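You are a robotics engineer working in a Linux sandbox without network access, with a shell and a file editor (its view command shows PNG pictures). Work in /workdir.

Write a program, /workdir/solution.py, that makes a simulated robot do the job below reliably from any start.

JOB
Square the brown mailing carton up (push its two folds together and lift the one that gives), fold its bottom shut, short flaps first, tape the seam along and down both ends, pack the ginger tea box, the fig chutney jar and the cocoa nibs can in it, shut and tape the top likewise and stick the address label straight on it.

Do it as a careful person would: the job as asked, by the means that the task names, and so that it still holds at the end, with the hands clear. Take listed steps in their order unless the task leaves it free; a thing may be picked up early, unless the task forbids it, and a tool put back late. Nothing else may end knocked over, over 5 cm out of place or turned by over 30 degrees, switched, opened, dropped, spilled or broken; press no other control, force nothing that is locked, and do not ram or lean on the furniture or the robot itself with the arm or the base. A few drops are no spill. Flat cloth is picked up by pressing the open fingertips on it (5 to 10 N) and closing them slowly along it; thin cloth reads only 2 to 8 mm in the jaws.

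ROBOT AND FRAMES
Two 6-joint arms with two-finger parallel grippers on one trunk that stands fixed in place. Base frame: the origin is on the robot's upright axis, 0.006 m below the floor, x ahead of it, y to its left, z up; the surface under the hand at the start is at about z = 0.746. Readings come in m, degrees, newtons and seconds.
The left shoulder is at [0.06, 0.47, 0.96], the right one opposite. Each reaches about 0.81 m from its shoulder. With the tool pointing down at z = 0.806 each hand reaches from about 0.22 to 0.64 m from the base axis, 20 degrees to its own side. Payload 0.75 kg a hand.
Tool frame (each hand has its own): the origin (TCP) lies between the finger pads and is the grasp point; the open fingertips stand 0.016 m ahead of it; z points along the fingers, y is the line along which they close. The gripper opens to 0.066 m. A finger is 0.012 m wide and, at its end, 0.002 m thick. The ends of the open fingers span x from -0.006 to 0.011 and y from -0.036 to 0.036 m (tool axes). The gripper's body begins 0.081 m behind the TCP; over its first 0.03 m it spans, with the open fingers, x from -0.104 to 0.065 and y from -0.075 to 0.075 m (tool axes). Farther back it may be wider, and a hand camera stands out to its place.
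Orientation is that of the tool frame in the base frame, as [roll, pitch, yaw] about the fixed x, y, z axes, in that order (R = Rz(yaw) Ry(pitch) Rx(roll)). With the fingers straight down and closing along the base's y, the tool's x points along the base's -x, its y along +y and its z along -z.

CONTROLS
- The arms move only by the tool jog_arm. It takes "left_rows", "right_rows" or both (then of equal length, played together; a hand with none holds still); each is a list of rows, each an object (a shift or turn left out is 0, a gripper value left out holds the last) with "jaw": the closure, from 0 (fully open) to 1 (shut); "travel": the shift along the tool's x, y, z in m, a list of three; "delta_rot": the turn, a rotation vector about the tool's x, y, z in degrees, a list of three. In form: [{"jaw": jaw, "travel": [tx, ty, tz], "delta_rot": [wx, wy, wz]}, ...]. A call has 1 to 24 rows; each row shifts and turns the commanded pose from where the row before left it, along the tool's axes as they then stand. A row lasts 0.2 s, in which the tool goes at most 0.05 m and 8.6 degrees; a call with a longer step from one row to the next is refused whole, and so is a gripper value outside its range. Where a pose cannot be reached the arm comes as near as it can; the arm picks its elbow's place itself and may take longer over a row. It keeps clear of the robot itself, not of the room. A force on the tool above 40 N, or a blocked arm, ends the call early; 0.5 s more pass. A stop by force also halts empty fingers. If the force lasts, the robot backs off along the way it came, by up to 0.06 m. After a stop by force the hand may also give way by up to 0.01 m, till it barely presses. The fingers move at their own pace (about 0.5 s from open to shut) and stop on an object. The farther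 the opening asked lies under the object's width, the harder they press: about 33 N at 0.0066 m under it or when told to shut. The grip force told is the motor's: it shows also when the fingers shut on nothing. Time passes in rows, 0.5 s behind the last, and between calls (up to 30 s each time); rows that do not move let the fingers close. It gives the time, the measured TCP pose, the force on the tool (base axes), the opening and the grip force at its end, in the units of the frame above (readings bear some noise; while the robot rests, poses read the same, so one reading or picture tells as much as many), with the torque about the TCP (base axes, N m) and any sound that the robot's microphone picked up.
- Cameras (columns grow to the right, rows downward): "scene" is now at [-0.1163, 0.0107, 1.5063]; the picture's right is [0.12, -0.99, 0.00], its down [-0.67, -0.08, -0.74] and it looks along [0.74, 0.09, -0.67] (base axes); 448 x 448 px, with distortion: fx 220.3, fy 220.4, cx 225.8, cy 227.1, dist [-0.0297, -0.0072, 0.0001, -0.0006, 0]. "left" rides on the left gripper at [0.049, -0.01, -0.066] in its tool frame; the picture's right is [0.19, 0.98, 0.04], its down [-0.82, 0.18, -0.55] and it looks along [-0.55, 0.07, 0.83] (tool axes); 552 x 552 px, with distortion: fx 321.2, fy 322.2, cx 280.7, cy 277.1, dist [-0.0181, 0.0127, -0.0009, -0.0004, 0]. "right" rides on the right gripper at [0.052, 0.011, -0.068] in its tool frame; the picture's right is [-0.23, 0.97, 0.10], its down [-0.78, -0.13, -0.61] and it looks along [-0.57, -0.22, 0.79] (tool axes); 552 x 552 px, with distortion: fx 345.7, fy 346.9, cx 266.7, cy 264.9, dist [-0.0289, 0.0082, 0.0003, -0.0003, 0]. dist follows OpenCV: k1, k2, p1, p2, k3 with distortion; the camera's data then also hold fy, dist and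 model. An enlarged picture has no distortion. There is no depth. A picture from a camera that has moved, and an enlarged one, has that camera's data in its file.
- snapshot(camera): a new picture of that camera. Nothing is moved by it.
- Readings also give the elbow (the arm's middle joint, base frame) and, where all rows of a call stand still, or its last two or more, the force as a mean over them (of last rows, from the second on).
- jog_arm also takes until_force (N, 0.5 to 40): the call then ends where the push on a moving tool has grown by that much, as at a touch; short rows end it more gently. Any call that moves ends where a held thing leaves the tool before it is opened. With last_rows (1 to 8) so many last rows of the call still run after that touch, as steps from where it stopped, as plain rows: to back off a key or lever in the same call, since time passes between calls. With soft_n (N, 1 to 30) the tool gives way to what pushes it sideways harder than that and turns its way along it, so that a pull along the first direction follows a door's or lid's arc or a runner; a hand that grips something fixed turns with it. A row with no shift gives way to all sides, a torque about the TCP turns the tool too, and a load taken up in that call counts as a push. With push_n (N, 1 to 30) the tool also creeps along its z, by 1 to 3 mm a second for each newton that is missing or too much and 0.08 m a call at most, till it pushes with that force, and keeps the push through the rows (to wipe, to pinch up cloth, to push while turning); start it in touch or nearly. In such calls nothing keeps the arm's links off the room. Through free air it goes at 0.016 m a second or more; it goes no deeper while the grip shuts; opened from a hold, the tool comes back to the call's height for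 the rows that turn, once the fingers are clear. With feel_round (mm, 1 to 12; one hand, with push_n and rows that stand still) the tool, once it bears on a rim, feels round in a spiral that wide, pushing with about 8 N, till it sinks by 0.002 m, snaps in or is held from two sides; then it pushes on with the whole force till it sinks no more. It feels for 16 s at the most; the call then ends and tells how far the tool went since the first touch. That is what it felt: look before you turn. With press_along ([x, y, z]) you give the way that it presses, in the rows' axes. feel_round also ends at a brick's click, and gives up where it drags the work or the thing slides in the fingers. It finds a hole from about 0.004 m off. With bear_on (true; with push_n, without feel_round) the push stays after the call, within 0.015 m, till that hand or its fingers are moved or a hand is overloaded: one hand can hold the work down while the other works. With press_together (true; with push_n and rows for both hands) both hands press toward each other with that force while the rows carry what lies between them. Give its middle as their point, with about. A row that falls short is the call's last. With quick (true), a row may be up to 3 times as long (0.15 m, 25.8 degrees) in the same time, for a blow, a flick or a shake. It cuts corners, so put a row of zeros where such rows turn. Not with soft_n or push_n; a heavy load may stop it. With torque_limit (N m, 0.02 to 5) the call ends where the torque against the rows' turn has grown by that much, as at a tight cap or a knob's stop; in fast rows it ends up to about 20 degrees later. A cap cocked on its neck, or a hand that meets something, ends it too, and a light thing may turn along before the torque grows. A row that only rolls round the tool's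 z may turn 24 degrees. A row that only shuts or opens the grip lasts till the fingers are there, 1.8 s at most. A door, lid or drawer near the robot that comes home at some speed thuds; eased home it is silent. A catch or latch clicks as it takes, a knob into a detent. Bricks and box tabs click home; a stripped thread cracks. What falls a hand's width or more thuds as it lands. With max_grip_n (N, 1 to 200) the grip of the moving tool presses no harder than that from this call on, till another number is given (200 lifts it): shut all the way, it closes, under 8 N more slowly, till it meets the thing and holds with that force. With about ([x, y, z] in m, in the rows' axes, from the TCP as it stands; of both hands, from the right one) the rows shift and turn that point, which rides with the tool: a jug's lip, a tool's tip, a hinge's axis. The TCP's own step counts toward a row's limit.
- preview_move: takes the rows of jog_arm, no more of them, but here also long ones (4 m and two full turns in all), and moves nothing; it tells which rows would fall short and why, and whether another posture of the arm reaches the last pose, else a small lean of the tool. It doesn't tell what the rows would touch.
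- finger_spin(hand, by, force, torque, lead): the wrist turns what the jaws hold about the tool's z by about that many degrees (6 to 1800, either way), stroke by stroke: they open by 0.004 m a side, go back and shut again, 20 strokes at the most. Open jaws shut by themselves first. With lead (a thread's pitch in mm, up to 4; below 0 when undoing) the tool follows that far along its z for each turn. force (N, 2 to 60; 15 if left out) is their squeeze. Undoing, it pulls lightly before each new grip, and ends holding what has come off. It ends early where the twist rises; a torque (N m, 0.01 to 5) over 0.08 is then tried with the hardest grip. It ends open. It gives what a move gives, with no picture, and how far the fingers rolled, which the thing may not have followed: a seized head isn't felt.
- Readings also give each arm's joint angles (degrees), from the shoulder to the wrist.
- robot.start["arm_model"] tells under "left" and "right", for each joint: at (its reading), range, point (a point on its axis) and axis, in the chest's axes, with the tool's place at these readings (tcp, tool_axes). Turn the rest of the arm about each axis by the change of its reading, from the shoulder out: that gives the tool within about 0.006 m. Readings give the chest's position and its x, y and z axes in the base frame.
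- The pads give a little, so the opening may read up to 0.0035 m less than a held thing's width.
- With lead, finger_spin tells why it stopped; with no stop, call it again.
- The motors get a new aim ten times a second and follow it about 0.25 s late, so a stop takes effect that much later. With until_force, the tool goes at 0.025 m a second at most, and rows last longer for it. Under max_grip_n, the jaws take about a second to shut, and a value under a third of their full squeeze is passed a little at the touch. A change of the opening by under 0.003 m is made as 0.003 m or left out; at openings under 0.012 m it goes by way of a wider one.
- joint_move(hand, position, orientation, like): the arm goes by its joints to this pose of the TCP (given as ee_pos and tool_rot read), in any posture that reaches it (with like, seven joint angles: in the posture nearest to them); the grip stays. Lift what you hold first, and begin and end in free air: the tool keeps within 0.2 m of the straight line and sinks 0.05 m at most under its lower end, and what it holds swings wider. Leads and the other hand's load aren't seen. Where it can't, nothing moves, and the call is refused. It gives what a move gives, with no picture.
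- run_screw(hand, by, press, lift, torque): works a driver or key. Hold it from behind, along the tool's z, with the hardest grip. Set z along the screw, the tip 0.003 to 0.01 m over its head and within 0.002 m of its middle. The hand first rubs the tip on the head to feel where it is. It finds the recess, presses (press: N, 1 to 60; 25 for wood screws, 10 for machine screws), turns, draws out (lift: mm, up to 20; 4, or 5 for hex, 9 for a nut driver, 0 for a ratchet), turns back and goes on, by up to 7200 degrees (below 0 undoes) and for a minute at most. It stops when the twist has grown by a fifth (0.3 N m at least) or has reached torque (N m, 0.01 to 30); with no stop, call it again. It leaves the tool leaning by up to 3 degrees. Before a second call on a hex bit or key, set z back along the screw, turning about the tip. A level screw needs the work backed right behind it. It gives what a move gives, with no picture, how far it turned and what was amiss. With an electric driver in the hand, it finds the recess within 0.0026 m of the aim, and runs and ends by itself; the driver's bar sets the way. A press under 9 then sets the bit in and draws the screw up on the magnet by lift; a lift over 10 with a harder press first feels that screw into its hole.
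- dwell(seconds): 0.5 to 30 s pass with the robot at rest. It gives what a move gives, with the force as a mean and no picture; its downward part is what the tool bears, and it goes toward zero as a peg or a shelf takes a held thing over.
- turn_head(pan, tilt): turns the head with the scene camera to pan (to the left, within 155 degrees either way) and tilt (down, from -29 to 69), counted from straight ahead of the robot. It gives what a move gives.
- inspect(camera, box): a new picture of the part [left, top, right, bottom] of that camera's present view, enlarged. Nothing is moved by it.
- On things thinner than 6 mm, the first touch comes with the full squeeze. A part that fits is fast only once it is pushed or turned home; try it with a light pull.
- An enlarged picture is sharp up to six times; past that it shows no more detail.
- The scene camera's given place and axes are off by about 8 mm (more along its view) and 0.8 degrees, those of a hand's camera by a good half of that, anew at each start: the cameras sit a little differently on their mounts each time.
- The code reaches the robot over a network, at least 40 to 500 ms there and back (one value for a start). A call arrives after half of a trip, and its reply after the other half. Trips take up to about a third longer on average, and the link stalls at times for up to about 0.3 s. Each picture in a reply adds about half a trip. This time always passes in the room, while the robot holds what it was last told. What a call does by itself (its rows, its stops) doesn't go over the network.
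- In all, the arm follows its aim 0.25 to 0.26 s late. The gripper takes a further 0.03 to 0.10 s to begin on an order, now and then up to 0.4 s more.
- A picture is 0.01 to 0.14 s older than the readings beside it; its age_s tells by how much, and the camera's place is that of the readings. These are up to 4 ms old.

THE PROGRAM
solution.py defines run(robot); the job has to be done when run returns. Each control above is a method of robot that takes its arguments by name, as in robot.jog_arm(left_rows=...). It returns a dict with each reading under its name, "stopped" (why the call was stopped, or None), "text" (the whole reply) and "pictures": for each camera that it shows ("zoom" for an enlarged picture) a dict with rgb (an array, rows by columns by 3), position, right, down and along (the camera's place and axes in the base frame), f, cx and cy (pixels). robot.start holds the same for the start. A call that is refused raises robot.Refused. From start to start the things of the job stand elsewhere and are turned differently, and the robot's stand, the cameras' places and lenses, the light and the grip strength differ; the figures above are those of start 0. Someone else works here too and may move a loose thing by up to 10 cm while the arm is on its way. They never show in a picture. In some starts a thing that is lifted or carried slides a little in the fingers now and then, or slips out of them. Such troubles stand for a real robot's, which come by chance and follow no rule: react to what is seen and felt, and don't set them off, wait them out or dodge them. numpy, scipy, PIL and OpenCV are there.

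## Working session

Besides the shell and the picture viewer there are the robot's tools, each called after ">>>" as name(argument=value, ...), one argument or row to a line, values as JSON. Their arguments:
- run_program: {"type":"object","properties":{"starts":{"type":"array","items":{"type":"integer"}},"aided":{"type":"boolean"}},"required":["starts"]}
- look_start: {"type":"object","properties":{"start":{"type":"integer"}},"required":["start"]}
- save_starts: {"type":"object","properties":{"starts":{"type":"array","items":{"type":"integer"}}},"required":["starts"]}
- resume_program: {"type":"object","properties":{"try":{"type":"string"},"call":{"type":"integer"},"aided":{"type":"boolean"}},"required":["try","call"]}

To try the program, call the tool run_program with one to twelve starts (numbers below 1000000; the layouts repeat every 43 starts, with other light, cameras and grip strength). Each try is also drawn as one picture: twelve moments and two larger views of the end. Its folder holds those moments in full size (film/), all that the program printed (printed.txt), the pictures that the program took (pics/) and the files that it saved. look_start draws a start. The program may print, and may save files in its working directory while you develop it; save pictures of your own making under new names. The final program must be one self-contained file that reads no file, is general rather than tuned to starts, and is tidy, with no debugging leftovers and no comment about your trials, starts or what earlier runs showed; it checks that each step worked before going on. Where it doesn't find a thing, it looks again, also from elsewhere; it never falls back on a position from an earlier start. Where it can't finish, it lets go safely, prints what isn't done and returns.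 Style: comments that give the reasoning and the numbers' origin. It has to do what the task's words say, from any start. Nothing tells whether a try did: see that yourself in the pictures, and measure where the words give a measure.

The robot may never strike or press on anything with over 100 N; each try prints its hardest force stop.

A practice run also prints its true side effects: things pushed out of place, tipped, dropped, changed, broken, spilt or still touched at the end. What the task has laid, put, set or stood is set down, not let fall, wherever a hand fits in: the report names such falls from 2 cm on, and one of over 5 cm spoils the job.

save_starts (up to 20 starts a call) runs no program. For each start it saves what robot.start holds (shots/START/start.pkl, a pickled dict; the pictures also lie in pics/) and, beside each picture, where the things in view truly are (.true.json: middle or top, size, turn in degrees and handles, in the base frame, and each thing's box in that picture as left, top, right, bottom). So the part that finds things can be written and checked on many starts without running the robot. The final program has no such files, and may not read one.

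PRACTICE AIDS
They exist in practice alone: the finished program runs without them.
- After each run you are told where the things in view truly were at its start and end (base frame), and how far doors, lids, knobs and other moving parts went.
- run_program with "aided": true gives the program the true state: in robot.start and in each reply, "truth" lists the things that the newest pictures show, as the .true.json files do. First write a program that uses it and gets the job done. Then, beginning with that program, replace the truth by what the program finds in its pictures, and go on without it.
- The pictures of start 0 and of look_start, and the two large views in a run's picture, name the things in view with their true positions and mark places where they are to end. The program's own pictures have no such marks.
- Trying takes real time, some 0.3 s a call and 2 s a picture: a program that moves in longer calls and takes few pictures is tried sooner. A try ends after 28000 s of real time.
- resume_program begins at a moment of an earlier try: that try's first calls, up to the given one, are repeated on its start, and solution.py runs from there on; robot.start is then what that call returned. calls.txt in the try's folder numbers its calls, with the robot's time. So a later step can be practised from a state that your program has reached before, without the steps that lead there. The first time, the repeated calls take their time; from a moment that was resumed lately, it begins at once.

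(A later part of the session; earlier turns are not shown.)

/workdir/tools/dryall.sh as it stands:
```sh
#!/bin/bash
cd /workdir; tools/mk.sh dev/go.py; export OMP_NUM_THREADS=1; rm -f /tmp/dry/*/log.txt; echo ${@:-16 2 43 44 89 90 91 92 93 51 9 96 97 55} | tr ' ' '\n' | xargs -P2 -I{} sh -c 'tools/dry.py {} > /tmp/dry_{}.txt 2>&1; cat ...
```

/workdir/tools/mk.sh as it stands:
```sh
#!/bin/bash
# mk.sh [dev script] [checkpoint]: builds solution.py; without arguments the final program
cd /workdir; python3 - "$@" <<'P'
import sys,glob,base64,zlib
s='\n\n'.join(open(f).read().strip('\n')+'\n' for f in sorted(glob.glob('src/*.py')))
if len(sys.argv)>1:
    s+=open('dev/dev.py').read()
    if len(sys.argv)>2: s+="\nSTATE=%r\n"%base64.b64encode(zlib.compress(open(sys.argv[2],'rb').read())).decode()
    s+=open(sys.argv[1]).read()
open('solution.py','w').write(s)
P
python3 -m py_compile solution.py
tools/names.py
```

```bash
cd /workdir && cat src/7_ways.py
```

```text
# ------------------------------------------------------------ the hands' poses for each step
# In the carton's frame unless said otherwise. A pair of poses or ways is [left, right].

OUTSIDE = END + CARD
SQUEEZE = 12    # the push on the flat carton's folds


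def touching(point, R, part=TIP, push=ZERO):
    """The hand's pose with `part` of it at `point`."""
    return Pose(point - R @ part, R, np.asarray(push, float))


def above(pose, height):
    return pose.shifted(Z * height)


def raising(angle, force=0, gap=0, tilt=33):
    """Both hands at the carton's two folds, with its short walls raised to `angle`.

    The left fold has the long wall under it: there steep fingers are a stop, borne down on the
    table so that they cannot ride over it, and later lean back from the wall that comes up. The
    right fold, with the short wall under it, is the one that gives; it is pushed along that wall,
    whose end lies 5 to 9 mm high. With the heel on the table, `tilt` sets the toe to that height.
    """
    along, force = vec(cos(angle), 0, sin(angle)), force * ramp(angle, (20, 40, 65, 102, 120), (1, .75, .4, .35, 0))
    left, right = ramp(angle, (45, 85), (25, 53)), ramp(angle, (40, 70), (tilt, 20))
    # Past 125 degrees the right hand only sinks, and the carton slides under it.
    crease = vec(END + WIDTH * max(0, cos(125) - cos(angle)), 0, .012 * sin(tilt) - WIDTH * sin(FLAT))
    fold = crease + (WIDTH + ramp(angle, (15, 45), (0, .0025)) + gap) * along
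    return [touching((-END - gap, 0, .012 * sin(left)), tool(0, left), TOE, force * max(.3, cos(angle)) * (X - Z) - 2 * Z),
            touching(fold, tool(180, right), TOE, -force * along - Z * (2 + force / 3) * (angle <= FLAT))]


def opening():
    """The main poses of each hand in squaring up; the left one's last two take it away."""
    left, right = zip(raising(FLAT, gap=.01), *map(raising, (10, 45, 70, 102.5)))
    return [[above(left[0], .08), *left, left[-1].shifted((-.03, 0, .02)), left[-1].shifted((-.07, 0, .155))],
            [above(right[0], .08), *right, raising(134)[1]]]


def rolling(start, end, angle):
    """Each hand's ways to carry the carton between them, as in a lathe, and roll it by `angle`
    about the x axis of the frames `start` and `end`. The shut right fingertips are only a pivot;
    the open left ones turn it. Fingertips slide on the walls when over 15 degrees off square."""
    def way(side, R, turning):
        def hand(axis, share, gap=0, load=0):
            return axis @ touching(side * (OUTSIDE + gap) * X, turn('x', turning * (share - .5)) @ R, TOE,
                                   (0 if gap else -side * CLASP, 0, load))

        return [hand(above(start, .09), 0, .03), hand(start, 0, .02), hand(start, 0),
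                *[hand(axis, share, load=weight) for axis, share in zip(high[0].toward(high[1], shares), shares)],
                hand(end, 1), hand(end, 1, .02), hand(above(end, .09), 1, .03)]

    # The flaps' corners swing 0.147 m out from the carton's middle. Unless it is rolled, it slides.
    lift, weight = (.055, 1.5) if angle else (0, 0)
    high = [Pose((*axis.p[:2], max(start.p[2], end.p[2]) + lift), axis.R) for axis in (start, end)]
    shares = np.linspace(0, 1, 7)
    # Till it is taped, the left fingertips keep it square; for that they must not lie along its creases.
    middles = (0, 25, 45, -10) if angle < 0 else (0, -25, 25, -45, 45)
    return [[way(-1, turn('x', middle) @ tool(0, 80), angle) for middle in middles],
            [way(1, turn('x', middle) @ tool(180, 78), 0) for middle in (0, -30, 30)]]


# The push between the hands, and where the axis of each roll passes through the carton before and
# after it: from lying onto its top flaps, from there onto its side again, and on onto its bottom.
CLASP = 8
HIGH_AXIS, FAR_AXIS = Pose((0, 0, SIDE + .028)), Pose((0, .026, TUBE))
STAND_UP, LAY_DOWN = (HIGH_AXIS, FAR_AXIS, -90), (FAR_AXIS, HIGH_AXIS, 90)
SET_UPRIGHT = Pose((0, .018, SIDE + .002)), Pose((0, 0, WALL / 2 + .021)), 90
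ON_ITS_SIDE = Pose((0, -.025, 0))

# While folding, the left hand leans in from the left with its jaws one above the other, and the
# right one comes from above with its jaws along x; the bulky sides point away from the robot.
FOLDERS = [tool(yaw, tilt, -90) for yaw, tilt in ((0, 48), (0, 57), (-15, 55), (0, 40))]
WEDGE, BACKING_JAWS = tool(90, 0), .048


def on_flap(crease, inward, angle, radii, off):
    """A point `off` outside a flap that is folded by `angle`, and the flap's outward normal."""
    normal = Z * sin(angle) - inward * cos(angle)
    return crease + (Z * cos(angle) + inward * sin(angle)) * ramp(angle, (0, 45, 90), radii) + normal * off, normal


def short_flap(rim, side, R, angle, gap=0):
    """One fingertip of the open left (-1) or right (1) hand on the short flap of its side."""
    y, radii = (.02, (.05, .046, .04)) if side < 0 else (.038, (.06, .062, .066))
    point, normal = on_flap((side * END, y, rim), -side * X, angle, radii, CARD + gap)
    return touching(point, R, TIP - Y * WIDE / 2, -normal * (0 if gap else 1.8))


def wedging(rim, depth, push=ZERO):
    """The open right hand with one fingertip at the edge of each folded short flap."""
    return touching((0, .038, rim - depth), WEDGE, push=push)


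def long_flap(rim, side, R, angle, gap=0):
    """The shut left fingertips on the near (-1) or the far (1) long flap. They rub it towards its
    crease, which bears the carton down on the table instead of pushing it away."""
    point, normal = on_flap((-.055, side * SIDE, rim + CARD), -side * Y, angle,
                            (.068, .053, .048), CARD + gap + ramp(angle, (0, 25), (.006, 0)))
    corner = min(normal @ R @ vec(x, y, 0) for x in (-.006, .006) for y in (-.002, .002))
    return touching(point - normal * corner, R, push=-normal * (0 if gap else 4))


def backing(rim, angle, gap=0):
    """One right fingertip on the near flap. The other ends up 0.02 m lower, before the near wall,
    and backs that wall once the jaws have closed to BACKING_JAWS."""
    point, normal = on_flap((-.025, -SIDE, rim + CARD), Y, angle, [.052] * 3, CARD + .002 + gap)
    return touching(point, turn('x', 20) @ tool(0, -12), TOE + Y * WIDE / 2, -normal * (0 if gap else 4))


def sweeping(flap, *which, start=-3, count=19):
    """From above, down behind a flap that stands at the angle `start`, and over with it."""
    behind = flap(*which, start, .014)
    return [above(behind, .04), behind, *[flap(*which, angle) for angle in np.linspace(start, 90, count)]]


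def closing(flap, *which):
    """The same for a long flap that has been folded, and has sprung back by about half."""
    return sweeping(flap, *which, start=35, count=7)


def folding(rim):
    """In their main poses, the ways of the left hand and of the right one for the short flaps and
    the near one, and then of each for the far flap."""
    sweep = functools.partial(sweeping, count=3)
    return [[sweep(short_flap, rim, -1, R) + sweep(long_flap, rim, -1, R) for R in FOLDERS],
            [sweep(short_flap, rim, 1, WEDGE)],
            [sweep(long_flap, rim, 1, R) for R in FOLDERS], [closing(backing, rim)]]


def holding(point, R, part, start, force):
    """The way for a part of the left hand to come down on a point of the carton's top."""
    return [touching(point + off, R, part, -Z * push) for off, push in ((start, 0), (.012 * Z, 0), (ZERO, force))]


def straddling(rim):
    """An open fingertip on each long flap, leaning away from the tape gun."""
    return [holding(vec(-.06, 0, rim + 2 * CARD), tool(*hand), HEEL, Z * .09, 12)
            for hand in ((0, 60), (-15, 60), (0, 48), (-25, 55), (15, 60))]


def cornering(rim):
    """On the far edge, beside the tape gun's path, and with a finger's back, as its tip would pierce
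    the card. The nearer it is to the middle, the less the carton swivels about it."""
    return [holding(vec(x, SIDE, rim + 2 * CARD), tool(-26, tilt, -70), KNUCKLE, (-.015, 0, .04), 13)
            for tilt in (76, 72) for x in (-.055, -.065, -.075, -.085)]


def gun_grasp(lean):
    """The hand on the gun's handle, in the gun's frame, leaning back from the roll of tape."""
    return Pose(HANDLE, tool(0, lean))


# The hand leans back as far as the robot's body lets it. When lifted, the gun sags in the fingers
# till its handle meets the hand, at a lean of 36 degrees.
LEANS = 30, 15, 0, -10, -20
SAG = 36
SAGGED = gun_grasp(SAG).shifted((-.006, 0, -.004))
GUN_BALLS = np.array([(x, HANDLE[1], -.004, .022) for x in (-.14, -.11, -.08)] + [
    (*ROLL + .025 * heading(angle), .034) for angle in range(0, 360, 60)] + [(.11, -.03, 0, .03), (*ROLLER, .028)])


def gun_ways(grasp=SAGGED):
    """In its frame, ways down to where the gun lies. It turns about its nose there, by as much as it sags."""
    def hand(lean, share):
        lifted = max(lean, 0)
        gun = nose @ Pose(R=turn('y', share * (SAG - lifted))) @ nose.inverse()
        return Pose(gun @ HANDLE, gun_grasp(lean + share * (lifted - lean)).R) @ SAGGED.inverse() @ grasp

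    nose = Pose((ROLLER[0], 0, -GUN_HALF))
    return [[above(hand(lean, 1), .06), *[hand(lean, share) for share in np.linspace(1, 0, 4)]] for lean in LEANS]


def carried(balls, grasp):
    return np.column_stack([grasp.inverse() @ balls[:, :3], balls[:, 3]])


def taping(rim, grasp, flattest=40):
    """The gun's runs, by name. Each entry gives the roller's x and height over the top, the
    handle's slope (90 is upright, less leans ahead and stretches the arm) and the push along x and z."""
    wall, top = OUTSIDE + ROLLER_RADIUS - .001, ROLLER_RADIUS - .003
    seam = [(x, top, ramp(x, (-.1, .03, .1), (58, 76, 80)), -1.8, -3.5) for x in np.linspace(.072, -.108, 6)]
    # The roller may trail by 20 mm, as arm and fingers give. So it goes well past each edge before
    # it turns, or it would be jammed against the face that it is leaving.
    runs = {'near': [(wall + .04, .03, 74, 0, 0), (wall + .025, -.058, 82, 0, 0)],
            # At a slope under 78 the gun's frame would bear on the top edge instead.
            'right end': [(wall, -.058, 82, -2.6, 0), (wall, -.034, 82, -2.6, 0)],
            'right edge': [(wall, -.002, 82, -2.6, 2), (wall, top + .009, 80, -1.8, 1.5),
                           (END - .005, top, 80, -1.8, -2), seam[0]],
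            'right seam': seam[1:2], 'left seam': seam[2:],
            'left edge': [(x, top, 56, -1.8, -3.5) for x in (-.114, -.12, -.127, -.135)],
            # The blade, 26 mm above the roller, meets the card from a slope of 44 on.
            'left wall': [(-wall, -.008, flattest + 2, 2.5, 0), (-wall, -.018, flattest, 2.5, 0)],
            'left end': [(-wall, -.048, flattest, 2.5, 0)],
            'cut': [(-wall, -.05, 64, 3, 0)],
            'away': [(-wall - .04, -.05, 60, 0, 0), (-wall - .04, .05, 70, 0, 0), (.1, .05, 76, 0, 0)]}

    def hand(x, z, slope, along, up):
        # The push along the seam twists the gun in the jaws, which takes the roller off the seam.
        y = ramp(along, (-2.6, 0, 2.5), (-.009, 0, .016))
        return touching((x, y, rim + 2 * CARD + z), turn('y', slope) @ turn('x', 90) @ grasp.R,
                        grasp.inverse() @ ROLLER, (along, 0, up))

    return {name: [hand(*entry) for entry in run] for name, run in runs.items()}


# How far the fingertips reach over the label's edge, and how wide they open for that.
LABEL_GRIP, LABEL_JAWS = .014, .03
LABEL_BALLS = np.array([(0, 0, .055, .04), (0, 0, .09, .04)])
# As on the leaflet: lengthwise on the top, towards one long side.
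LABEL_PLACE = Pose((0, -.02, UPRIGHT + 2 * CARD))
# How the hand may hold it: the jaws one above the other, and the fingers along it or at an angle.
PINCHES = [turn('x', angle) @ turn('z', spin) for angle in (0, 15, -15, 30, 40) for spin in (-90, 90)]


def peeling(pinch):
    """In the feeder's frame: ways to the label's free edge, and away with it."""
    return [[touching((0, LABEL_EDGE + y, FEEDER_TOP + z), tool(90, tilt) @ pinch) for y, z in (
        (-.025, .05), (-.012, .004), (LABEL_GRIP, 0), (-.01, .015), (-.03, .04), (-.04, .1))] for tilt in (70, 60)]


def labelling(pinch):
    """The label droops so that its free end hangs 0.055 m under the fingertips and 0.083 m ahead.
    That end is put down first; then the hand sinks in an arc about it."""
    return LABEL_PLACE @ [touching((LABEL_LENGTH / 2 - back, 0, z), tool(0, tilt) @ pinch) for back, z, tilt in (
        (.083, .11, 70), (.083, .055, 70), (.094, .03, 67), (.099, .007, 64), (.135, .025, 64), (.17, .08, 64))]


def dabbing(x, height=0):
    """Both right fingertips on the label, side by side across it."""
    return LABEL_PLACE @ touching((x, 0, height), tool(180, 15), TOE, ZERO if height else -6 * Z)


# Where each article stands in the carton, the hand's tilt, and how far off the middle and how deep
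# under the top it grips. The hand is as wide as the carton, so it enters slantwise; this keeps it
# 5 mm or more from the flaps and the goods. The lowest article is where the right flap dips in.
# The jar is held by its lid, as fingertips slip off its sloping shoulder.
PACKING = {'ginger tea box': SimpleNamespace(x=.031, y=.021, yaw=77, tilt=26, along=.012, depth=.012),
           'cocoa nibs can': SimpleNamespace(x=-.044, y=.023, yaw=127, tilt=19, along=0, depth=.012),
           'fig chutney jar': SimpleNamespace(x=-.029, y=-.041, yaw=-102, tilt=22, along=0, depth=.002)}


def goods_grasps(thing, tilt, along=0):
    """In the article's frame: the jaws across its width. Close by the robot's plate the hand may
    also have to lean sideways; the jaws then tip the box into line."""
    grasps = [Pose(Z * (thing.seen.height - PACKING[thing.name].depth) + heading(yaw) * along, tool(yaw, tilt))
              for yaw in range(0, 360, 180 if thing.turned else 30)]
    return grasps + [Pose(grasp.p, turn('x', lean) @ grasp.R) for lean in (10, -10, 20, -20) for grasp in grasps if thing.turned]


def as_held(thing, grasp):
    """The grasp once the article is lifted, with its frame turned so that the hand points along x."""
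    if thing.turned:
        grasp = Pose(grasp.p, turn('x', -atan2(grasp.R[1, 2], -grasp.R[2, 2])) @ grasp.R)
    return Pose(R=turn('z', atan2(grasp.R[0, 1], grasp.R[1, 1]))) @ grasp


def packing_grasps(thing):
    return goods_grasps(thing, PACKING[thing.name].tilt, PACKING[thing.name].along)


def descents(grasps):
    return [[above(grasp @ Pose(-.05 * Z), .06), above(grasp, .06), grasp] for grasp in grasps]


def packing(name, grasp):
    """Past the flaps' edges in the middle of the opening, and then aside and down to its place."""
    place = PACKING[name]
    return [standing((place.x * share, place.y * share, z), place.yaw) @ grasp
            for share, z in ((.3, .205), (.3, .16), (1, .115), (1, 2 * CARD))]
```

```bash
cd /workdir && (time tools/dryall.sh) 2>&1 | tail -40
```

```text
== dry 2: 269 calls, 13 pics, sim 833 s, cpu 12 s
== dry 16: 269 calls, 13 pics, sim 855 s, cpu 14 s
== dry 44: 297 calls, 14 pics, sim 929 s, cpu 15 s
== dry 43: 305 calls, 14 pics, sim 958 s, cpu 17 s
== dry 90: 283 calls, 13 pics, sim 917 s, cpu 16 s
== dry 89: 304 calls, 14 pics, sim 947 s, cpu 17 s
TROUBLE n=42 square_up make_room drag enter_carton enter: the right hand has no room or no reach for its way
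== dry 92: 42 calls, 1 pics, sim 131 s, cpu 8 s
== dry 91: 277 calls, 14 pics, sim 869 s, cpu 14 s
== dry 93: 260 calls, 13 pics, sim 813 s, cpu 13 s
== dry 51: 279 calls, 13 pics, sim 847 s, cpu 14 s
== dry 9: 297 calls, 13 pics, sim 921 s, cpu 16 s
== dry 96: 294 calls, 13 pics, sim 919 s, cpu 16 s
== dry 97: 290 calls, 14 pics, sim 904 s, cpu 15 s
TROUBLE n=37 square_up make_room drag enter_carton enter: the right hand has no room or no reach for its way
== dry 55: 37 calls, 1 pics, sim 113 s, cpu 8 s

real	1m41.991s
user	3m18.410s
sys	0m1.466s
```

```bash
cd /workdir && cat src/2_arms.py
```

```text
# -------------------------------------------------------------------------------------- arms

# The chain of the arm model: the upper arm is cranked, and the three wrist axes meet in a point.
UPPER_ARM, CRANK, FOREARM, HAND = .3058, 11.24, .3, .1998
JOINT_LOW = vec(-175, -104, 2, -175, -105, -175)
JOINT_HIGH = vec(175, 70, 160, 175, 126, 175)
# How the soft joints lag behind their motors' aim: stiffness (N m / rad), the angle that
# friction holds back, and per m of lever of the arm's own weight, the droop and further friction.
STIFFNESS = vec(150, 265, 227, 78, 37, 10)
FRICTION = vec(.19, .25, .46, .24, .26, .2)
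DROOP, DRAG = vec(0, 2, 1.25, 5, 3, 0), vec(0, 1.4, 0, 0, 0, 0)

# The fingers end in an edge along the tool's x: its middle, and its corners on the hand's slim
# and bulky sides. Then the back of a shut finger, 0.02 m from its end.
TIP, HEEL, TOE = vec(.003, 0, .016), vec(.009, 0, .016), vec(-.003, 0, .016)
KNUCKLE = vec(.005, .011, -.004)
WIDE, AMPLE = .066, .02
NOTHING = np.zeros((0, 4))
# The hand as balls (x, y, z, radius): the rail, the camera, the housing on the bulky side with
# its bracket, the motor. Then one finger, with y counted outwards from its pad.
HAND_BALLS = np.array([(.002, y, -.086, .027) for y in (-.055, -.028, 0, .028, .055)] + [
    (.052, 0, -.08, .022), (-.09, 0, -.118, .035), (-.045, 0, -.12, .025),
    (0, 0, -.125, .036), (0, 0, -.165, .04), (0, 0, -.2, .045)])
FINGER_BALLS = np.array([(.003, .002, .011, .005), (.003, .005, -.004, .01),
                         (.003, .009, -.025, .016), (.002, .01, -.052, .026)])
# The robot's own plate with the foot of each arm on it, and then the mast of its head.
BASE = [block(Pose(), (-.2, -.61, .75), (.182, .61, .835))] + [
    block(Pose((.06, y, .8)), (-half, -half, 0), (half, half, height))
    for y in (.47, -.47) for half, height in ((.075, .12), (.055, .19))]
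BODY = BASE + [block(Pose(), (-.3, -.1, .8), (-.02, .1, 1.65))]


class Arm:
    """One arm: its kinematics, its bulk and what its motors were last told."""

    def __init__(self, side):
        self.side = side
        sign = 1 if side == 'left' else -1
        self.mirror = vec(-sign, 1, 1, -sign, 1, -sign)
        self.told = Pose((.06, .47 * sign, .96))
        self.shoulder = self.told       # how the arm truly stands, from the calibration
        self.offset = np.zeros(6)       # true angles less the readings, likewise
        self.seat = Pose()              # how its camera sits, likewise
        self.read = np.zeros(6)         # the last readings
        self.motors = np.zeros(6)       # the angles that the motors aim at
        self.q = np.zeros(6)            # the true angles that this is meant to give
        self.slide = np.zeros(6)        # which way each joint last moved, -1 to 1
        self.push = ZERO
        self.width = WIDE               # the jaws' opening as read
        self.hold()

    def hold(self, balls=NOTHING, weight=0, middle=ZERO, point=TIP, give=0):
        """Notes what the hand carries (tool frame), the point with which it then pushes, and how
        far a push twists it between the jaws (rad / N m); the other way round it wedges tight."""
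        self.load, self.weight, self.middle, self.point, self.give = balls, weight, middle, point, give

    def links(self, q):
        """Elbow, wrist, the tool's axes and the six joint axes, for one posture or many."""
        waist = self.shoulder.R @ turn('z', q[..., 0])
        elbow = self.shoulder.p + waist @ turn('y', q[..., 1] + CRANK) @ Z * UPPER_ARM
        fore = waist @ turn('y', q[..., 1] + q[..., 2]) @ turn('z', q[..., 3])
        R = fore @ turn('y', q[..., 4]) @ turn('z', q[..., 5])
        axes = np.stack([waist @ Z, waist @ Y, waist @ Y, fore @ Z, fore @ Y, R @ Z], -2)
        return elbow, elbow + fore @ Z * FOREARM, R, axes

    def pose_at(self, q):
        _, wrist, R, _ = self.links(q)
        return Pose(wrist + R @ Z * HAND, R)

    @property
    def aim(self):
        """Where the hand is meant to be."""
        return self.pose_at(self.q).shifted(ZERO, self.push)

    @property
    def pose(self):
        """Where the hand is."""
        return self.pose_at(self.read + self.offset)

    @property
    def height(self):
        """Of the point with which it pushes."""
        return (self.pose @ self.point)[2]

    def as_told(self, q):
        """The pose that the robot itself takes these angles to give."""
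        return self.told @ self.shoulder.inverse() @ self.pose_at(q)

    def camera(self, told, read):
        """Where the hand's camera truly was, from its told place at these readings."""
        return self.pose_at(read + self.offset) @ self.as_told(read).inverse() @ told @ self.seat

    def travel_left(self, q):
        motors = q - self.offset
        return np.minimum(motors - JOINT_LOW, JOINT_HIGH - motors).min(-1)

    def solve(self, poses, bend):
        """The postures along a way, elbow up and with the wrist bent to the side `bend` (1 or -1).
        With them, how far the way keeps from a stretched arm, a joint's end and a straight wrist
        (where two joints whirl), on the scale of a clearance: 2 mm for a degree."""
        R = self.shoulder.R.T @ np.array([pose.R for pose in poses])
        x, y, z = (self.shoulder.inverse() @ np.array([pose.p for pose in poses]) - R[..., 2] * HAND).T
        span = np.sqrt(x * x + y * y + z * z)
        slope, waist = atan2(np.hypot(x, y), z), atan2(y, x)
        upper, lower = (np.degrees(np.arccos(np.clip((a * a + span * span - b * b) / (2 * a * span), -1, 1)))
                        for a, b in ((UPPER_ARM, FOREARM), (FOREARM, UPPER_ARM)))
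        W = turn('y', -slope - lower) @ turn('z', -waist) @ R
        q = np.column_stack([waist, slope - upper - CRANK, upper + lower + CRANK,
                             atan2(bend * W[:, 1, 2], bend * W[:, 0, 2]),
                             bend * atan2(np.hypot(W[:, 0, 2], W[:, 1, 2]), W[:, 2, 2]),
                             atan2(bend * W[:, 2, 1], -bend * W[:, 2, 0])])
        leap = np.abs(np.diff(q, axis=0)).max(initial=0)
        angle = min(self.travel_left(q).min() - 2, .7 * (np.abs(q[:, 4]).min() - 4), 130 - leap)
        return q, min(.002 * angle, .595 - span.max())

    def balls(self, q, width=None, load=None):
        """Middles and radii of the balls round the load, fingers, hand, forearm and upper arm."""
        elbow, wrist, R, _ = self.links(np.atleast_2d(q))
        finger = FINGER_BALLS + vec(0, (self.width if width is None else width) / 2, 0, 0)
        hand = np.vstack([self.load if load is None else load,
                          finger, finger * vec(1, -1, 1, 1), HAND_BALLS])
        along = np.linspace(.2, 1, 5)[:, None]
        middles = [wrist[:, None] + (hand[:, :3] + Z * HAND) @ R.transpose(0, 2, 1),
                   wrist[:, None] + (elbow - wrist)[:, None] * along,
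                   elbow[:, None] + (self.shoulder.p - elbow)[:, None] * along[:3]]
        return np.concatenate(middles, 1), np.r_[hand[:, 3], np.full(8, .045)]

    def clearance(self, q, blocks, other=None, **bulk):
        """For each posture, the gap to the blocks, to the other arm and to its own links."""
        middles, radii = self.balls(q, **bulk)
        # The last eleven balls are the wrist and the links: four adjoin the hand, and one the foot.
        gap = (distance_to(blocks, middles) - radii)[:, :-1].min(1)
        pairs = [(middles[:, :-11], radii[:-11], middles[:, -7:], radii[-7:] - .01)]
        if other:
            pairs.append((middles, radii, *other.balls(other.q)))
        for a, ra, b, rb in pairs:
            apart = np.sqrt(((a[:, :, None] - b[:, None]) ** 2).sum(-1)) - ra[:, None] - rb
            gap = np.minimum(gap, apart.min((1, 2)))
        return gap

    def choose(self, ways, blocks, other=None, enough=AMPLE, **bulk):
        """Of several ways (lists of poses) the first with enough to spare in reach and room, or else
        the one with the most: its margin, the way and its postures."""
        best = None
        for way in ways:
            options = [self.solve(way, bend) for bend in (1, -1)]
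            for path, margin in sorted(options, key=lambda option: np.abs(option[0][0] - self.q).max()):
                if best is None or margin > best.margin:
                    margin = min(margin, self.clearance(path, blocks, other, **bulk).min(), AMPLE)
                    if best is None or margin > best.margin:
                        best = SimpleNamespace(margin=margin, way=way, path=path)
            if best.margin >= enough:
                break
        return best

    def lag(self, q, push):
        """By how much the joints rest short of their motors' aim."""
        elbow, wrist, R, axes = self.links(q)
        origins = np.array([self.shoulder.p, self.shoulder.p, elbow, wrist, wrist, wrist])
        pushing, bearing = (np.cross(axes, wrist + R @ (Z * HAND + point) - origins) @ force
                            for point, force in ((self.point, push), (self.middle, Z * self.weight)))
        flex = (pushing + bearing) / STIFFNESS + vec(0, 0, 0, 0, 0, self.give * max(pushing[5], 0))
        lever = (np.outer([1.6, 1.6, 0, 0, 0, 0], elbow - self.shoulder.p)
                 + np.outer([1.2, 1.2, 1.2, 0, 0, 0], wrist - elbow) + R @ Z * .05)
        lever = np.cross(axes, lever) @ Z
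        return np.degrees(flex) + DROOP * lever + (FRICTION + DRAG * abs(lever)) * self.slide

    def felt(self, direction):
        """The push that way, by the lag of the last joint: it is the softest, with the least friction."""
        free, pushing = (self.lag(self.q, push)[5] for push in (ZERO, direction))
        return (self.motors[5] - self.read[5] - free) / (pushing - free)

    def lead(self, q, push):
        """Notes the next posture and gives the motors' aim that makes up for the joints' lag."""
        # Friction takes its full value within a tenth of a degree.
        self.slide = np.clip(self.slide + 10 * (q - self.q), -1, 1)
        self.q, self.push = q, push
        return q - self.offset + self.lag(q, push)

    def row(self, motors):
        """The jog_arm row that takes the commanded pose on to these angles."""
        step = self.pose_at(self.motors).inverse() @ self.pose_at(motors)
        self.motors = motors
        return {'travel': step.p.tolist(), 'delta_rot': twist_of(step.R).tolist()}

    def rows_between(self, a, b):
        """How many rows a step takes, a little under jog_arm's 0.05 m and 8.6 degrees each."""
        step = self.pose_at(a).inverse() @ self.pose_at(b)
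        return max(norm(step.p) / .045, norm(twist_of(step.R)) / 7.8, np.abs(b - a).max() / 9)

    def restart(self):
        """After a stop, the robot commands the pose that it has measured."""
        self.motors, self.q = self.read, self.read + self.offset
        self.slide, self.push = np.zeros(6), ZERO


class Rig:
    """Moves the two arms."""

    def __init__(self, robot):
        self.robot = robot
        self.arms = self.left, self.right = Arm('left'), Arm('right')
        self.sounds = ''
        self.dice = np.random.default_rng(0)
        self.note(robot.start)
        for arm in self.arms:
            arm.restart()

    def other(self, arm):
        return self.right if arm is self.left else self.left

    def note(self, reply):
        for arm in self.arms:
            if arm.side + '_joint angles' in reply:
                arm.read = np.delete(reply[arm.side + '_joint angles'], 2) * arm.mirror
                arm.width = reply[arm.side + '_grip_width']
        self.sounds += ''.join(line for line in reply['text'].splitlines() if 'heard' in line)
        return reply

    def call(self, control, **arguments):
        try:
            return self.note(getattr(self.robot, control)(**arguments))
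        except self.robot.Refused as refusal:
            raise Trouble(f'{control} was refused: {refusal}') from None

    def anchor(self, arm):
        """Rows are relative; a joint_move on the spot makes the commanded pose a known one."""
        arm.restart()
        arm.motors = arm.lead(arm.q, ZERO)
        pose = arm.as_told(arm.motors)
        self.call('joint_move', hand=arm.side, position=pose.p.tolist(),
                  orientation=Rotation.from_matrix(pose.R).as_euler('xyz', degrees=True).tolist(),
                  like=np.insert(arm.motors * arm.mirror, 2, 0).tolist())

    def play(self, paths, width=None, **options):
        """Plays {arm: [(posture, push), ...]} together, an entry a row where the limits allow."""
        rows = {arm: [] for arm in paths}
        for entries in zip(*paths.values()):
            legs = [(arm, arm.motors, arm.lead(*entry)) for arm, entry in zip(paths, entries)]
            parts = 1 + int(max(arm.rows_between(a, b) for arm, a, b in legs))
            for arm, a, b in legs:
                rows[arm] += [arm.row(a + (b - a) * (k + 1) / parts) for k in range(parts)]
        if width is not None:
            for arm in paths:
                rows[arm][0]['jaw'] = float(np.clip(1 - width / WIDE, 0, 1))
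        for first in range(0, max(map(len, rows.values())), 24):
            reply = self.call('jog_arm', **options,
                              **{arm.side + '_rows': rows[arm][first:first + 24] for arm in paths})
            if reply['stopped']:
                for arm in paths:
                    arm.restart()
                raise Trouble(f'a move was stopped: {reply["stopped"]}')
            if 'out of reach' in reply['text']:
                break
        if 'out of reach' in reply['text'] or any(np.abs(arm.read - arm.motors).max() > 25 for arm in paths):
            for arm in paths:
                self.anchor(arm)
            raise Astray('an arm could not follow its way')

    def trace(self, ways, step=.02, width=None):
        """Takes {arm: [pose, ...]} along straight lines, in step; `step` is the way per row."""
        lines = {arm: [arm.aim] for arm in ways}
        for poses in zip(*ways.values()):
            legs = [(lines[arm][-1], pose) for arm, pose in zip(ways, poses)]
            # A turn counts like the way of a point 0.15 m out; a push grows by 3 N a row at most.
            count = 1 + int(max(max(norm(b.p - a.p) / step, norm(b.push - a.push) / 3,
                                    norm(twist_of(a.R.T @ b.R)) / min(6, 380 * step))
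                                for a, b in legs))
            for arm, (a, b) in zip(ways, legs):
                lines[arm] += a.toward(b, np.arange(1, count + 1) / count)
        paths = {}
        for arm, line in lines.items():
            path, margin = arm.solve(line, np.sign(arm.q[4]))
            if margin < -.006:
                raise Trouble(f'the {arm.side} arm cannot reach along its way')
            paths[arm] = [(q, pose.push) for q, pose in zip(path, line)][1:]
        self.play(paths, width)

    def go(self, arm, *poses, **how):
        self.trace({arm: poses}, **how)

    def both(self, pairs, **how):
        self.trace(dict(zip(self.arms, zip(*pairs))), **how)

    def jaws(self, arm, width, force=200):
        self.play({arm: [(arm.q, arm.push)]}, width, max_grip_n=force)

    def route(self, arm, goal, blocks):
        """A clear path by the joints: straight, or else by way of one raised posture near each end."""
        def line(a, b):
            return np.linspace(a, b, 2 + int(np.abs((b - a) * vec(2, 2, 2, 1, 1, 1)).max() / 5))

        def gaps(path):
            return arm.clearance(path, blocks, self.other(arm))

        # Keep 2.5 cm off everything; near an end that is closer, no closer than that end.
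        ends = np.array([arm.q, goal])
        end_gaps = gaps(ends) - .003

        def clear(a, b):
            path = line(a, b)
            from_ends = np.abs(path[:, None] - ends).max(-1)
            return (gaps(path) > np.minimum(.025, (end_gaps + .0007 * from_ends).min(1))).all()

        if clear(*ends):
            return list(ends)
        exits = [[end] for end in ends]
        for spread in (6, 12, 20, 30, 45):
            for end, found in zip(ends, exits):
                for _ in range(10):
                    via = end + spread * (self.dice.normal(size=6) * vec(1, .5, .7, 1, 1, 1)
                                          - vec(0, 1, 0, 0, 0, 0))
                    if arm.travel_left(via) > 5 and via[2] > 25 and via[1] > -50 and clear(end, via):
                        found.append(via)
            ways = sorted(([arm.q, a, b, goal] for a, b in itertools.product(*exits)),
                          key=lambda way: norm(np.diff(way, axis=0), axis=1).sum())
            for way in ways[:20] + ways[20::1 + len(ways) // 40]:
                if clear(way[1], way[2]):
                    return way
        raise Trouble(f'the {arm.side} arm finds no clear way')

    def travel(self, arm, goal, blocks, width=None, tries=3):
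        """Takes the arm to a posture through free air, easing in and out; slower with a load."""
        if len(arm.load) and width is not None:
            raise Trouble(f'the {arm.side} hand is not free')
        corners = self.route(arm, goal, blocks)
        fine = np.vstack([np.linspace(a, b, 8) for a, b in zip(corners, corners[1:])])
        length = np.cumsum([0] + [arm.rows_between(a, b) for a, b in zip(fine, fine[1:])])
        time = np.linspace(0, 1, 3 + int(length[-1] * (2.2 if len(arm.load) else 1.4)))[1:]
        done = (time - np.sin(2 * np.pi * time) / 20) * length[-1]
        path = np.column_stack([ramp(done, length, joint) for joint in fine.T])
        try:
            self.play({arm: [(q, ZERO) for q in path]}, width)
        except Astray:
            # Where the wrist passes through straight, the robot may lose track; go on from there.
            if tries == 1:
                raise
            self.travel(arm, goal, blocks, width, tries - 1)
```

```bash
cd /workdir && cat tools/dry.py && cat dev/go.py && cat /tmp/dry_92.txt /tmp/dry_55.txt; tail -20 /tmp/dry/92/log.txt | cut -c1-200
```

```text
#!/usr/bin/env python3
# dry run of solution.py against a kinematic stub: dry.py [start ...]
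import sys,pickle,json,numpy as np,os,glob,cv2,time
from scipy.spatial.transform import Rotation as Ro
def load(path='/workdir/solution.py'):
    G={'__name__':'solution'}; exec(compile(open(path).read(),path,'exec'),G); G['DRY']=True; return G
def survey(st):
    f=sorted(glob.glob(f'/workdir/runs/*_start{st}/survey.pkl')); return pickle.load(open(f[-1],'rb')) if f else None
def axes(p): return np.column_stack([p['right'],p['down'],p['along']])
def Kof(p): return np.array([[p['f'],0,p['cx']],[0,p['f'],p['cy']],[0,0,1]])
class Stub:
    class Refused(Exception): pass
    def __init__(s,G,st):
        s.st=st; s.G=G; s.start=S=pickle.load(open(f'/workdir/shots/{st}/start.pkl','rb')); s.D=survey(st)
        s.truth=list(s.D['T0'].values()) if s.D else json.load(open(f'/workdir/shots/{st}/pics/000_scene.true.json'))['things']
        S['truth']=s.truth
        s.arm={h:G['Arm'](h) for h in('left','right')}; s.t=0; s.pics=0; s.calls=0
        s.q={h:np.delete(S[h+'_joint angles'],2)*a.mirror for h,a in s.arm.items()}; s.w={h:.066 for h in s.arm}
        s.cmd={h:a.pose_at(s.q[h]) for h,a in s.arm.items()}
    def reply(s,**k):
        s.calls+=1; s.t+=.3; r=dict(text='taken heard rip snap',stopped=None,t=round(s.t,1),**k)
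        for h,a in s.arm.items():
            q=s.q[h]-a.lag(s.q[h],np.zeros(3)); r[h+'_joint angles']=np.insert(q*a.mirror,2,0).tolist(); r[h+'_grip_width']=s.w[h]; r[h+'_ee_pos']=a.pose_at(q).p.tolist(); r[h+'_force']=[0,0,0]
        return r
    def set(s,h,pose,like):
        a=s.arm[h]; S=[a.solve([pose],b)[0][0] for b in(1,-1)]; s.cmd[h]=pose
        s.q[h]=min(S,key=lambda q:np.abs(q-like).max())
        if np.linalg.norm(a.pose_at(s.q[h]).p-pose.p)>.001: print('STUB out of reach',h,pose.p)
    def joint_move(s,hand,position,orientation,like):
        json.dumps([position,orientation,like]); s.t+=1
        s.set(hand,s.G['Pose'](position,Ro.from_euler('xyz',orientation,degrees=True).as_matrix()),np.delete(like,2)*s.arm[hand].mirror); return s.reply()
    def jog_arm(s,**kw):
        json.dumps(kw); n=set()
        for h in s.arm:
            for r in kw.get(h+'_rows',[]):
                n.add(len(kw[h+'_rows'])); t,w=np.array(r.get('travel',[0,0,0.])),np.array(r.get('delta_rot',[0,0,0.]))
                if np.linalg.norm(t)>.05 or np.linalg.norm(w)>8.6: raise s.Refused('row too long')
                s.set(h,s.cmd[h]@s.G['Pose'](t,s.G['twist'](w)),s.q[h])
                if 'jaw' in r: s.w[h]=.066*(1-r['jaw'])
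        assert len(n)==1 and 1<=max(n)<=24; s.t+=.2*max(n)+.5; return s.reply()
    def dwell(s,seconds): s.t+=seconds; return s.reply()
    def turn_head(s,pan,tilt): return s.reply()
    def snapshot(s,camera):
        s.pics+=1; return s.reply(pictures={camera:s.D['scene'] if s.D and camera=='scene' else s.start['pictures'][camera]},truth=s.truth)
    def inspect(s,camera,box):
        json.dumps(box); s.pics+=1
        if not s.D: return s.reply(pictures={'zoom':s.start['pictures']['scene']},truth=s.truth)
        if camera!='scene':
            h,q,p=min((e for e in s.D['hand'] if e[0]==camera),key=lambda e:np.abs(e[1]-s.q[camera]).max())
            r=s.reply(pictures={'zoom':p},truth=s.truth)
            if np.abs(q-s.q[camera]).max()<8: r[h+'_joint angles']=np.insert(q*s.arm[h].mirror,2,0).tolist()
            return r
        return s.reply(pictures={'zoom':synth(s.D,box)},truth=s.truth)
def synth(D,box):
    c=D['scene']; l,t,r,b=box; k=448/max(r-l,b-t)
    p=dict(position=c['position'],right=c['right'],down=c['down'],along=c['along'],f=c['f']*k,cx=(c['cx']+.5-l)*k-.5,cy=(c['cy']+.5-t)*k-.5)
    out=np.zeros((448,448,3),np.uint8)
    for q in [c]+D['over']+D['tiles']:
        H=Kof(p)@axes(p).T@axes(q)@np.linalg.inv(Kof(q)); k=q['f']/p['f']
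        im=cv2.GaussianBlur(q['rgb'],(0,0),.45*k) if k>1.5 else q['rgb']
        m=cv2.warpPerspective(np.pad(np.ones((444,444),np.uint8),2),H,(448,448),flags=cv2.INTER_NEAREST)>0
        if m.any(): out[m]=cv2.warpPerspective(im,H,(448,448),flags=cv2.INTER_CUBIC)[m]
    return dict(p,rgb=out)
if __name__=='__main__':
    os.makedirs('/tmp/dry',exist_ok=True); os.chdir('/tmp/dry')
    for st in sys.argv[1:] or ['16']:
        os.makedirs('/tmp/dry/'+st,exist_ok=True); os.chdir('/tmp/dry/'+st); G=load(); R=Stub(G,st); t=time.time(); G['run'](R); print(f'== dry {st}: {R.calls} calls, {R.pics} pics, sim {R.t:.0f} s, cpu {time.time()-t:.0f} s',flush=True)

FITS = []; OUT = []; _print = print; _run = run
def print(*a, **k):
    f = io.StringIO(); _print(*a, **k, file=f); open('log.txt', 'a').write(f.getvalue())
    if VERBOSE or str(a[0]).startswith(('Try', 'Stop', 'The', 'Trace', 'TROUBLE')): _print(*a, **k)
def fp(p): return '(%.3f %.3f %.0f)' % (*p.p[:2], p.yaw)
def carton_truth(robot):
    T = robot.T; c = T['carton']; o = 'true tilt %s yaw %s ' % (c['tilt'], c['yaw'])
    if 'back wall' in T: o += 'mid %s ' % np.round((vec(*c['centre']) + T['back wall']['centre']) / 2, 3)
    return o + ' '.join('%s=%.0f' % (''.join(w[0] for w in k.split()), t['now']) for k, t in sorted(T.items()) if 'now' in t and t['n'] >= robot.n - 1)
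def instrument(robot):
    look, fit, enter = Scene.look, Outline.fit, Job.enter
    def f(s, views):
        r = fit(s, views)
        if s.half[0] < .2 and not _G.get('DRY'):
            for i, v in enumerate(views):
                cv2.imwrite('fit%03d_%s.jpg' % (robot.n, s.model.__name__), drawn(s, v)[..., ::-1]); v.__dict__.pop('edges', 0); v.__dict__.pop('tints', 0)
            if r.quality < .76: FITS.append((robot.n, s.model, s.frame, {k: (m - h, m + h) for k, m, h in zip(s.names, s.middle, s.half)}, views, dict(robot.T)))
        return r
    def l(s, thing, frame, *a, **k):
        r = look(s, thing, frame, *a, **k)
        o = '  %d look %s%s q%.2f %s moved %s %s' % (robot.n, thing.model.__name__, '(hand)' * bool(k.get('arm')), r.quality, fp(r.pose), mm(r.pose.p - frame.p)[:2], ' '.join('%s=%.3g' % (n, getattr(r, n)) for n in thing.sizes if np.ptp(thing.sizes[n])))
        try:
            if thing.name == 'carton': o += '\n        ' + carton_truth(robot)
            elif thing.name == 'label': t = robot.T['address label']; o += ' true %s %s %s' % (t['centre'], t['yaw'], t['foot_top_z'])
            else: p, y, z = truth_of(robot.T, thing.name); o += ' err %s %.0f %s' % (mm(r.pose.p - p)[:2], wrapped(r.pose.yaw - y, 180) * bool(thing.turned), z or '')
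        except KeyError: pass
        print(o); return r
    def e(s, arm, ways, width=None, touched=(), enough=AMPLE):
        c = arm.choose(ways, BODY + s.scene.blocks(*touched), enough=enough, width=width)
        if c.margin < .012 or VERBOSE: print('  %d enter %s %.3f #%d %s %s' % (robot.n, arm.side, c.margin, ways.index(c.way), np.round(c.path[0]), [f.name for f in traceback.extract_stack()][-3:-1]))
        return enter(s, arm, ways, width, touched, enough)
    Scene.look, Outline.fit, Job.enter = l, f, e
    gauge, roll_tape, spot = Job.gauge_gun, Job.roll_tape, best_spot
    def g(s):
        gauge(s); d = SAGGED @ s.grasp.inverse(); print('  %d gauge: roller moved %s lean %.0f | grip %s true %s' % (robot.n, mm(d @ ROLLER - ROLLER), atan2(s.grasp.R[0, 2], -s.grasp.R[2, 2]), robot.last.get('right_finger_force'), gun_truth(s)))
    def rt(s, run, inward, *a, **k):
        try: d = None; r = roll_tape(s, run, inward, *a, **k); d = s.notches if r else None; return r
        finally:
            o = ''
            if inward[0] or d is None: s.scene.zoom(s.right.pose.p + .17 * lattice(*[(-1, 1)] * 3) - .1 * Z); o = gun_truth(s)
            print('  %d rolled %s harder %s' % (robot.n, mm(s.scene.carton.pose.inverse() @ (s.right.pose @ s.right.point)), d), o, 'w%.1f' % (1000 * s.right.width))
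    def b(scene, *a):
        t = time.process_time(); r = spot(scene, *a); print('  spot %s %.3f %s %.0fs' % (fp(r.pose), r.margin, [g.name[:3] for g in scene.goods + [scene.gun] if in_way(g, r.balls)], time.process_time() - t)); return r
    Job.gauge_gun, Job.roll_tape, _G['best_spot'] = g, rt, b
    grip, felt = Job.grip, Arm.felt
    def fe(s, d): r = 9 if _G.get('DRY') else felt(s, d); print('  %d felt %.1f' % (robot.n, r)); return r
    Arm.felt = fe
    def gr(s, arm, thing, *a):
        print('  %d grip %s off %s' % (robot.n, arm.side, mm(arm.pose.p - arm.aim.p)), end=' ')
        try: grip(s, arm, thing, *a)
        finally: print('width %.1f' % (1000 * arm.width))
    Job.grip = gr
    if _G.get('DRY'): dry_patch(robot)
def dry_patch(robot):
    Scene.sight = lambda s, thing, arm=None: SimpleNamespace(**{**vars(thing.seen), 'quality': 1})
    Outline.fit = lambda s, v: SimpleNamespace(pose=s.frame, quality=float(s.frame.p[1] < -.08), **{k: v for k, v in s.values(0 * s.half).items() if k not in ('x', 'y', 'yaw')})
    Job.grip = lambda s, arm, thing, w, f: s.rig.jaws(arm, w, f)
    strip = Job.lay_strip; Job.lay_strip = lambda s: strip(s) or True
    see, count = Job.see_flaps, itertools.count()
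    def sf(s): r = see(s); r.near = r.far = 50 * bool(next(count) % 3); return r
    Job.see_flaps = sf
    jaws = Rig.jaws; Rig.jaws = lambda s, arm, w, *a: jaws(s, arm, max(w, arm.width) if len(arm.load) else w, *a); _G['TRIES'] = 1
def run(robot):
    global traceback; import traceback, zlib
    robot = Spy(robot); first = 0
    if 'STATE' in _G: job, robot.n, robot.T, first = loads(zlib.decompress(base64.b64decode(STATE)), robot)
    else: job = Job(robot)
    if _G.get('DRY'):
        if not first:
            job.scene = loads(open('/tmp/scene%s.pkl' % robot._r.st, 'rb').read(), robot); job.rig = job.scene.rig; job.left, job.right = job.rig.arms; first = 1; job.scene.widen_table()
        for a in job.rig.arms: robot._r.q[a.side] = a.motors; robot._r.cmd[a.side] = a.as_told(a.motors); robot._r.w[a.side] = a.width
    instrument(robot)
    if 'before' in _G: before(job, robot)
    def traced(step):
        try: step()
        except Trouble as e: print('TROUBLE n=%d %s: %s' % (robot.n, ' '.join(f.name for f in traceback.extract_tb(e.__traceback__)[1:] if len(f.name) > 2), e)); raise
    k = name = None
    try:
        for k, (name, step) in list(enumerate(job.stages()))[first:LAST + 1]:
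            print('== %d %s n=%d t=%.0f' % (k, name, robot.n, robot.t)); job.persist(lambda: traced(step), TRIES)
            open('ck%02d_%d.pkl' % (k + 1, robot.n), 'wb').write(dumps((job, robot.n, robot.T, k + 1)))
        if 'extra' in _G: extra(job, robot)
        print('The end')
    except Trouble as e: print('Stopped in', k, name)
    except Exception: print(traceback.format_exc())
    open('fits.pkl', 'wb').write(dumps(FITS)); pickle.dump(LOG, open('log.pkl', 'wb'))
LAST = 99; TRIES = 4; VERBOSE = 'STATE' in _G
TROUBLE n=42 square_up make_room drag enter_carton enter: the right hand has no room or no reach for its way
Stopped in 1 square the carton up
== dry 92: 42 calls, 1 pics, sim 131 s, cpu 8 s
TROUBLE n=37 square_up make_room drag enter_carton enter: the right hand has no room or no reach for its way
Stopped in 1 square the carton up
== dry 55: 37 calls, 1 pics, sim 113 s, cpu 8 s
== 1 square the carton up n=1 t=0
  spot (0.365 -0.170 -68) 0.002 ['gin', 'coc', 'fig'] 4s
  spot (0.332 -0.238 -90) 0.013 ['gin', 'fig'] 0s
  15 enter left 0.004 #8 [-58.  32.  78. -28.  72.  48.] ['pick', 'hover']
  19 enter left 0.010 #6 [ -49.   50.   42.   17.   92. -102.] ['bring', 'put_down']
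  spot (0.328 -0.227 -90) 0.013 [] 0s
  40 enter left 0.009 #1 [-62.  55.  47. -25.  51.  45.] ['drag', 'enter_carton']
  42 enter right -0.008 #1 [ 32. -18. 151.   0.  47. -32.] ['drag', 'enter_carton']
TROUBLE n=42 square_up make_room drag enter_carton enter: the right hand has no room or no reach for its way
Stopped in 1 square the carton up
```

```bash
cd /workdir && cat tools/lab.py; head -30 runs/099_start92/log.txt | cut -c1-170 | tail -18; tail /tmp/dry/55/log.txt | cut -c1-170
```

```text
import sys,time,pickle; sys.path.insert(0,'/workdir/tools'); import dry
globals().update({k:v for k,v in dry.load().items() if k[:2]!='__' and k!='print'})
ALL='16 2 43 44 89 90 91 92 93 51 9 96 97 55'.split()
def cal(st):
    z,p,R,off=pickle.load(open(f'/tmp/cal{st}.pkl','rb')); return z,Pose(p,R)
def zoom(D,fix,P,r):
    w=View(D['scene'],fix); u,v=w.project(P); h=w.focal*r/((P-w.camera.p)@w.camera.R[:,2]); return View(dry.synth(D,[u-h,v-h,u+h,v+h]),fix)
def sheet(ims,cols,size=None,out='/tmp/m.png'):
    ims=[cv2.resize(i,(size,size),interpolation=cv2.INTER_AREA) if size else i for i in ims]; ims+=[0*ims[0]]*(-len(ims)%cols)
    cv2.imwrite(out,np.vstack([np.hstack(ims[i:i+cols]) for i in range(0,len(ims),cols)])[...,::-1])
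def plane(view,F,half,n=448,tick=.02):
    a=np.linspace(-half,half,n); G=np.stack([*np.meshgrid(a,-a),np.zeros((n,n))],-1)
    im=cv2.remap(view.rgb,view.project(F@G).astype(np.float32),None,1)
    for x in np.arange(-20,21)*tick:
        for y in np.arange(-20,21)*tick: cv2.circle(im,(round((x+half)/2/half*(n-1)),round((half-y)/2/half*(n-1))),3 if x==y==0 else 1,(0,255,0),-1)
    return im
def why(a,way,blocks=None,other=None,**bulk):
    out=[]
    for bend in(1,-1):
        q,m=a.solve(way,bend); span=norm(a.links(q)[1]-a.shoulder.p,axis=1); mo=q-a.offset; tl=np.minimum(mo-JOINT_LOW,JOINT_HIGH-mo); i,j=np.unravel_index(tl.argmin(),tl.shape); c=a.clearance(q,BODY if blocks is None else blocks,other,**bulk)
        out.append((min(m,c.min()),f'bend{bend:+d} span {span.max():.3f}@{span.argmax()} joint{j+1} left {tl.min():.0f}@{i} q5 {np.abs(q[:,4]).min():.0f}@{np.abs(q[:,4]).argmin()} leap {np.abs(np.diff(q,axis=0)).max(initial=0):.0f} clear {c.min():.3f}@{c.argmin()}'))
    return max(out)[1]
  62 look tea_box q0.95 (0.233 -0.010 -99) moved [0 0] length=0.0879 width=0.0441 height=0.0667 err [-3  1] 1 [0.089, 0.045, 0.058]
  63 look can q0.94 (0.417 0.046 -90) moved [0 0] width=0.0531 height=0.0663 err [2 2] 0 [0.051, 0.051, 0.068]
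  64 look jar q0.91 (0.335 -0.038 -90) moved [0 0] width=0.0527 height=0.0666 err [1 1] 0 [0.052, 0.052, 0.066]
== 1 square the carton up n=65 t=160
  spot (0.365 -0.170 -68) 0.003 ['gin', 'coc', 'fig'] 4s
  spot (0.332 -0.238 -90) 0.013 ['gin', 'fig'] 0s
  69 look can(hand) q0.85 (0.411 0.046 -90) moved [-6  0] width=0.0502 height=0.0748 err [-4  2] 0 [0.051, 0.051, 0.068]
  70 grip right off [ 0 -3 -6] width 50.2
  79 look can(hand) q0.93 (0.470 -0.571 44) moved [10  9] width=0.0553 height=0.062 err [8 4] -0 [0.051, 0.051, 0.068]
  81 enter left 0.005 #8 [-53.  26.  94. -44.  58.  63.] ['pick', 'hover']
  83 look tea_box(hand) q0.97 (0.238 -0.009 -100) moved [5 1] length=0.0881 width=0.0448 height=0.0577 err [2 2] 0 [0.089, 0.045, 0.058]
  84 grip left off [-2  1 -3] width 65.7
TROUBLE n=86 square_up make_room clear bring pick grip: the jaws did not close on the ginger tea box
Trying again, as the jaws did not close on the ginger tea box.
  spot (0.332 -0.238 -90) 0.013 ['gin', 'fig'] 0s
  96 look jar(hand) q0.85 (0.335 -0.038 -90) moved [1 0] width=0.0525 height=0.0673 err [1 1] 0 [0.052, 0.052, 0.066]
  97 grip right off [ 0 -1 -1] width 43.3
  105 look jar(hand) q0.83 (0.554 -0.164 32) moved [-6 -4] width=0.0523 height=0.0675 err [1 1] 0 [0.052, 0.052, 0.066]
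== 1 square the carton up n=1 t=0
  spot (0.350 -0.215 -76) 0.010 ['gin', 'coc', 'fig'] 4s
  spot (0.324 -0.241 -90) 0.012 ['gin', 'fig'] 1s
  spot (0.334 -0.230 -90) 0.013 [] 0s
  35 enter left 0.007 #1 [-62.  56.  46. -25.  50.  45.] ['drag', 'enter_carton']
  37 enter right -0.015 #0 [ 30. -20. 155.  -0.  45.  57.] ['drag', 'enter_carton']
TROUBLE n=37 square_up make_room drag enter_carton enter: the right hand has no room or no reach for its way
Stopped in 1 square the carton up
```

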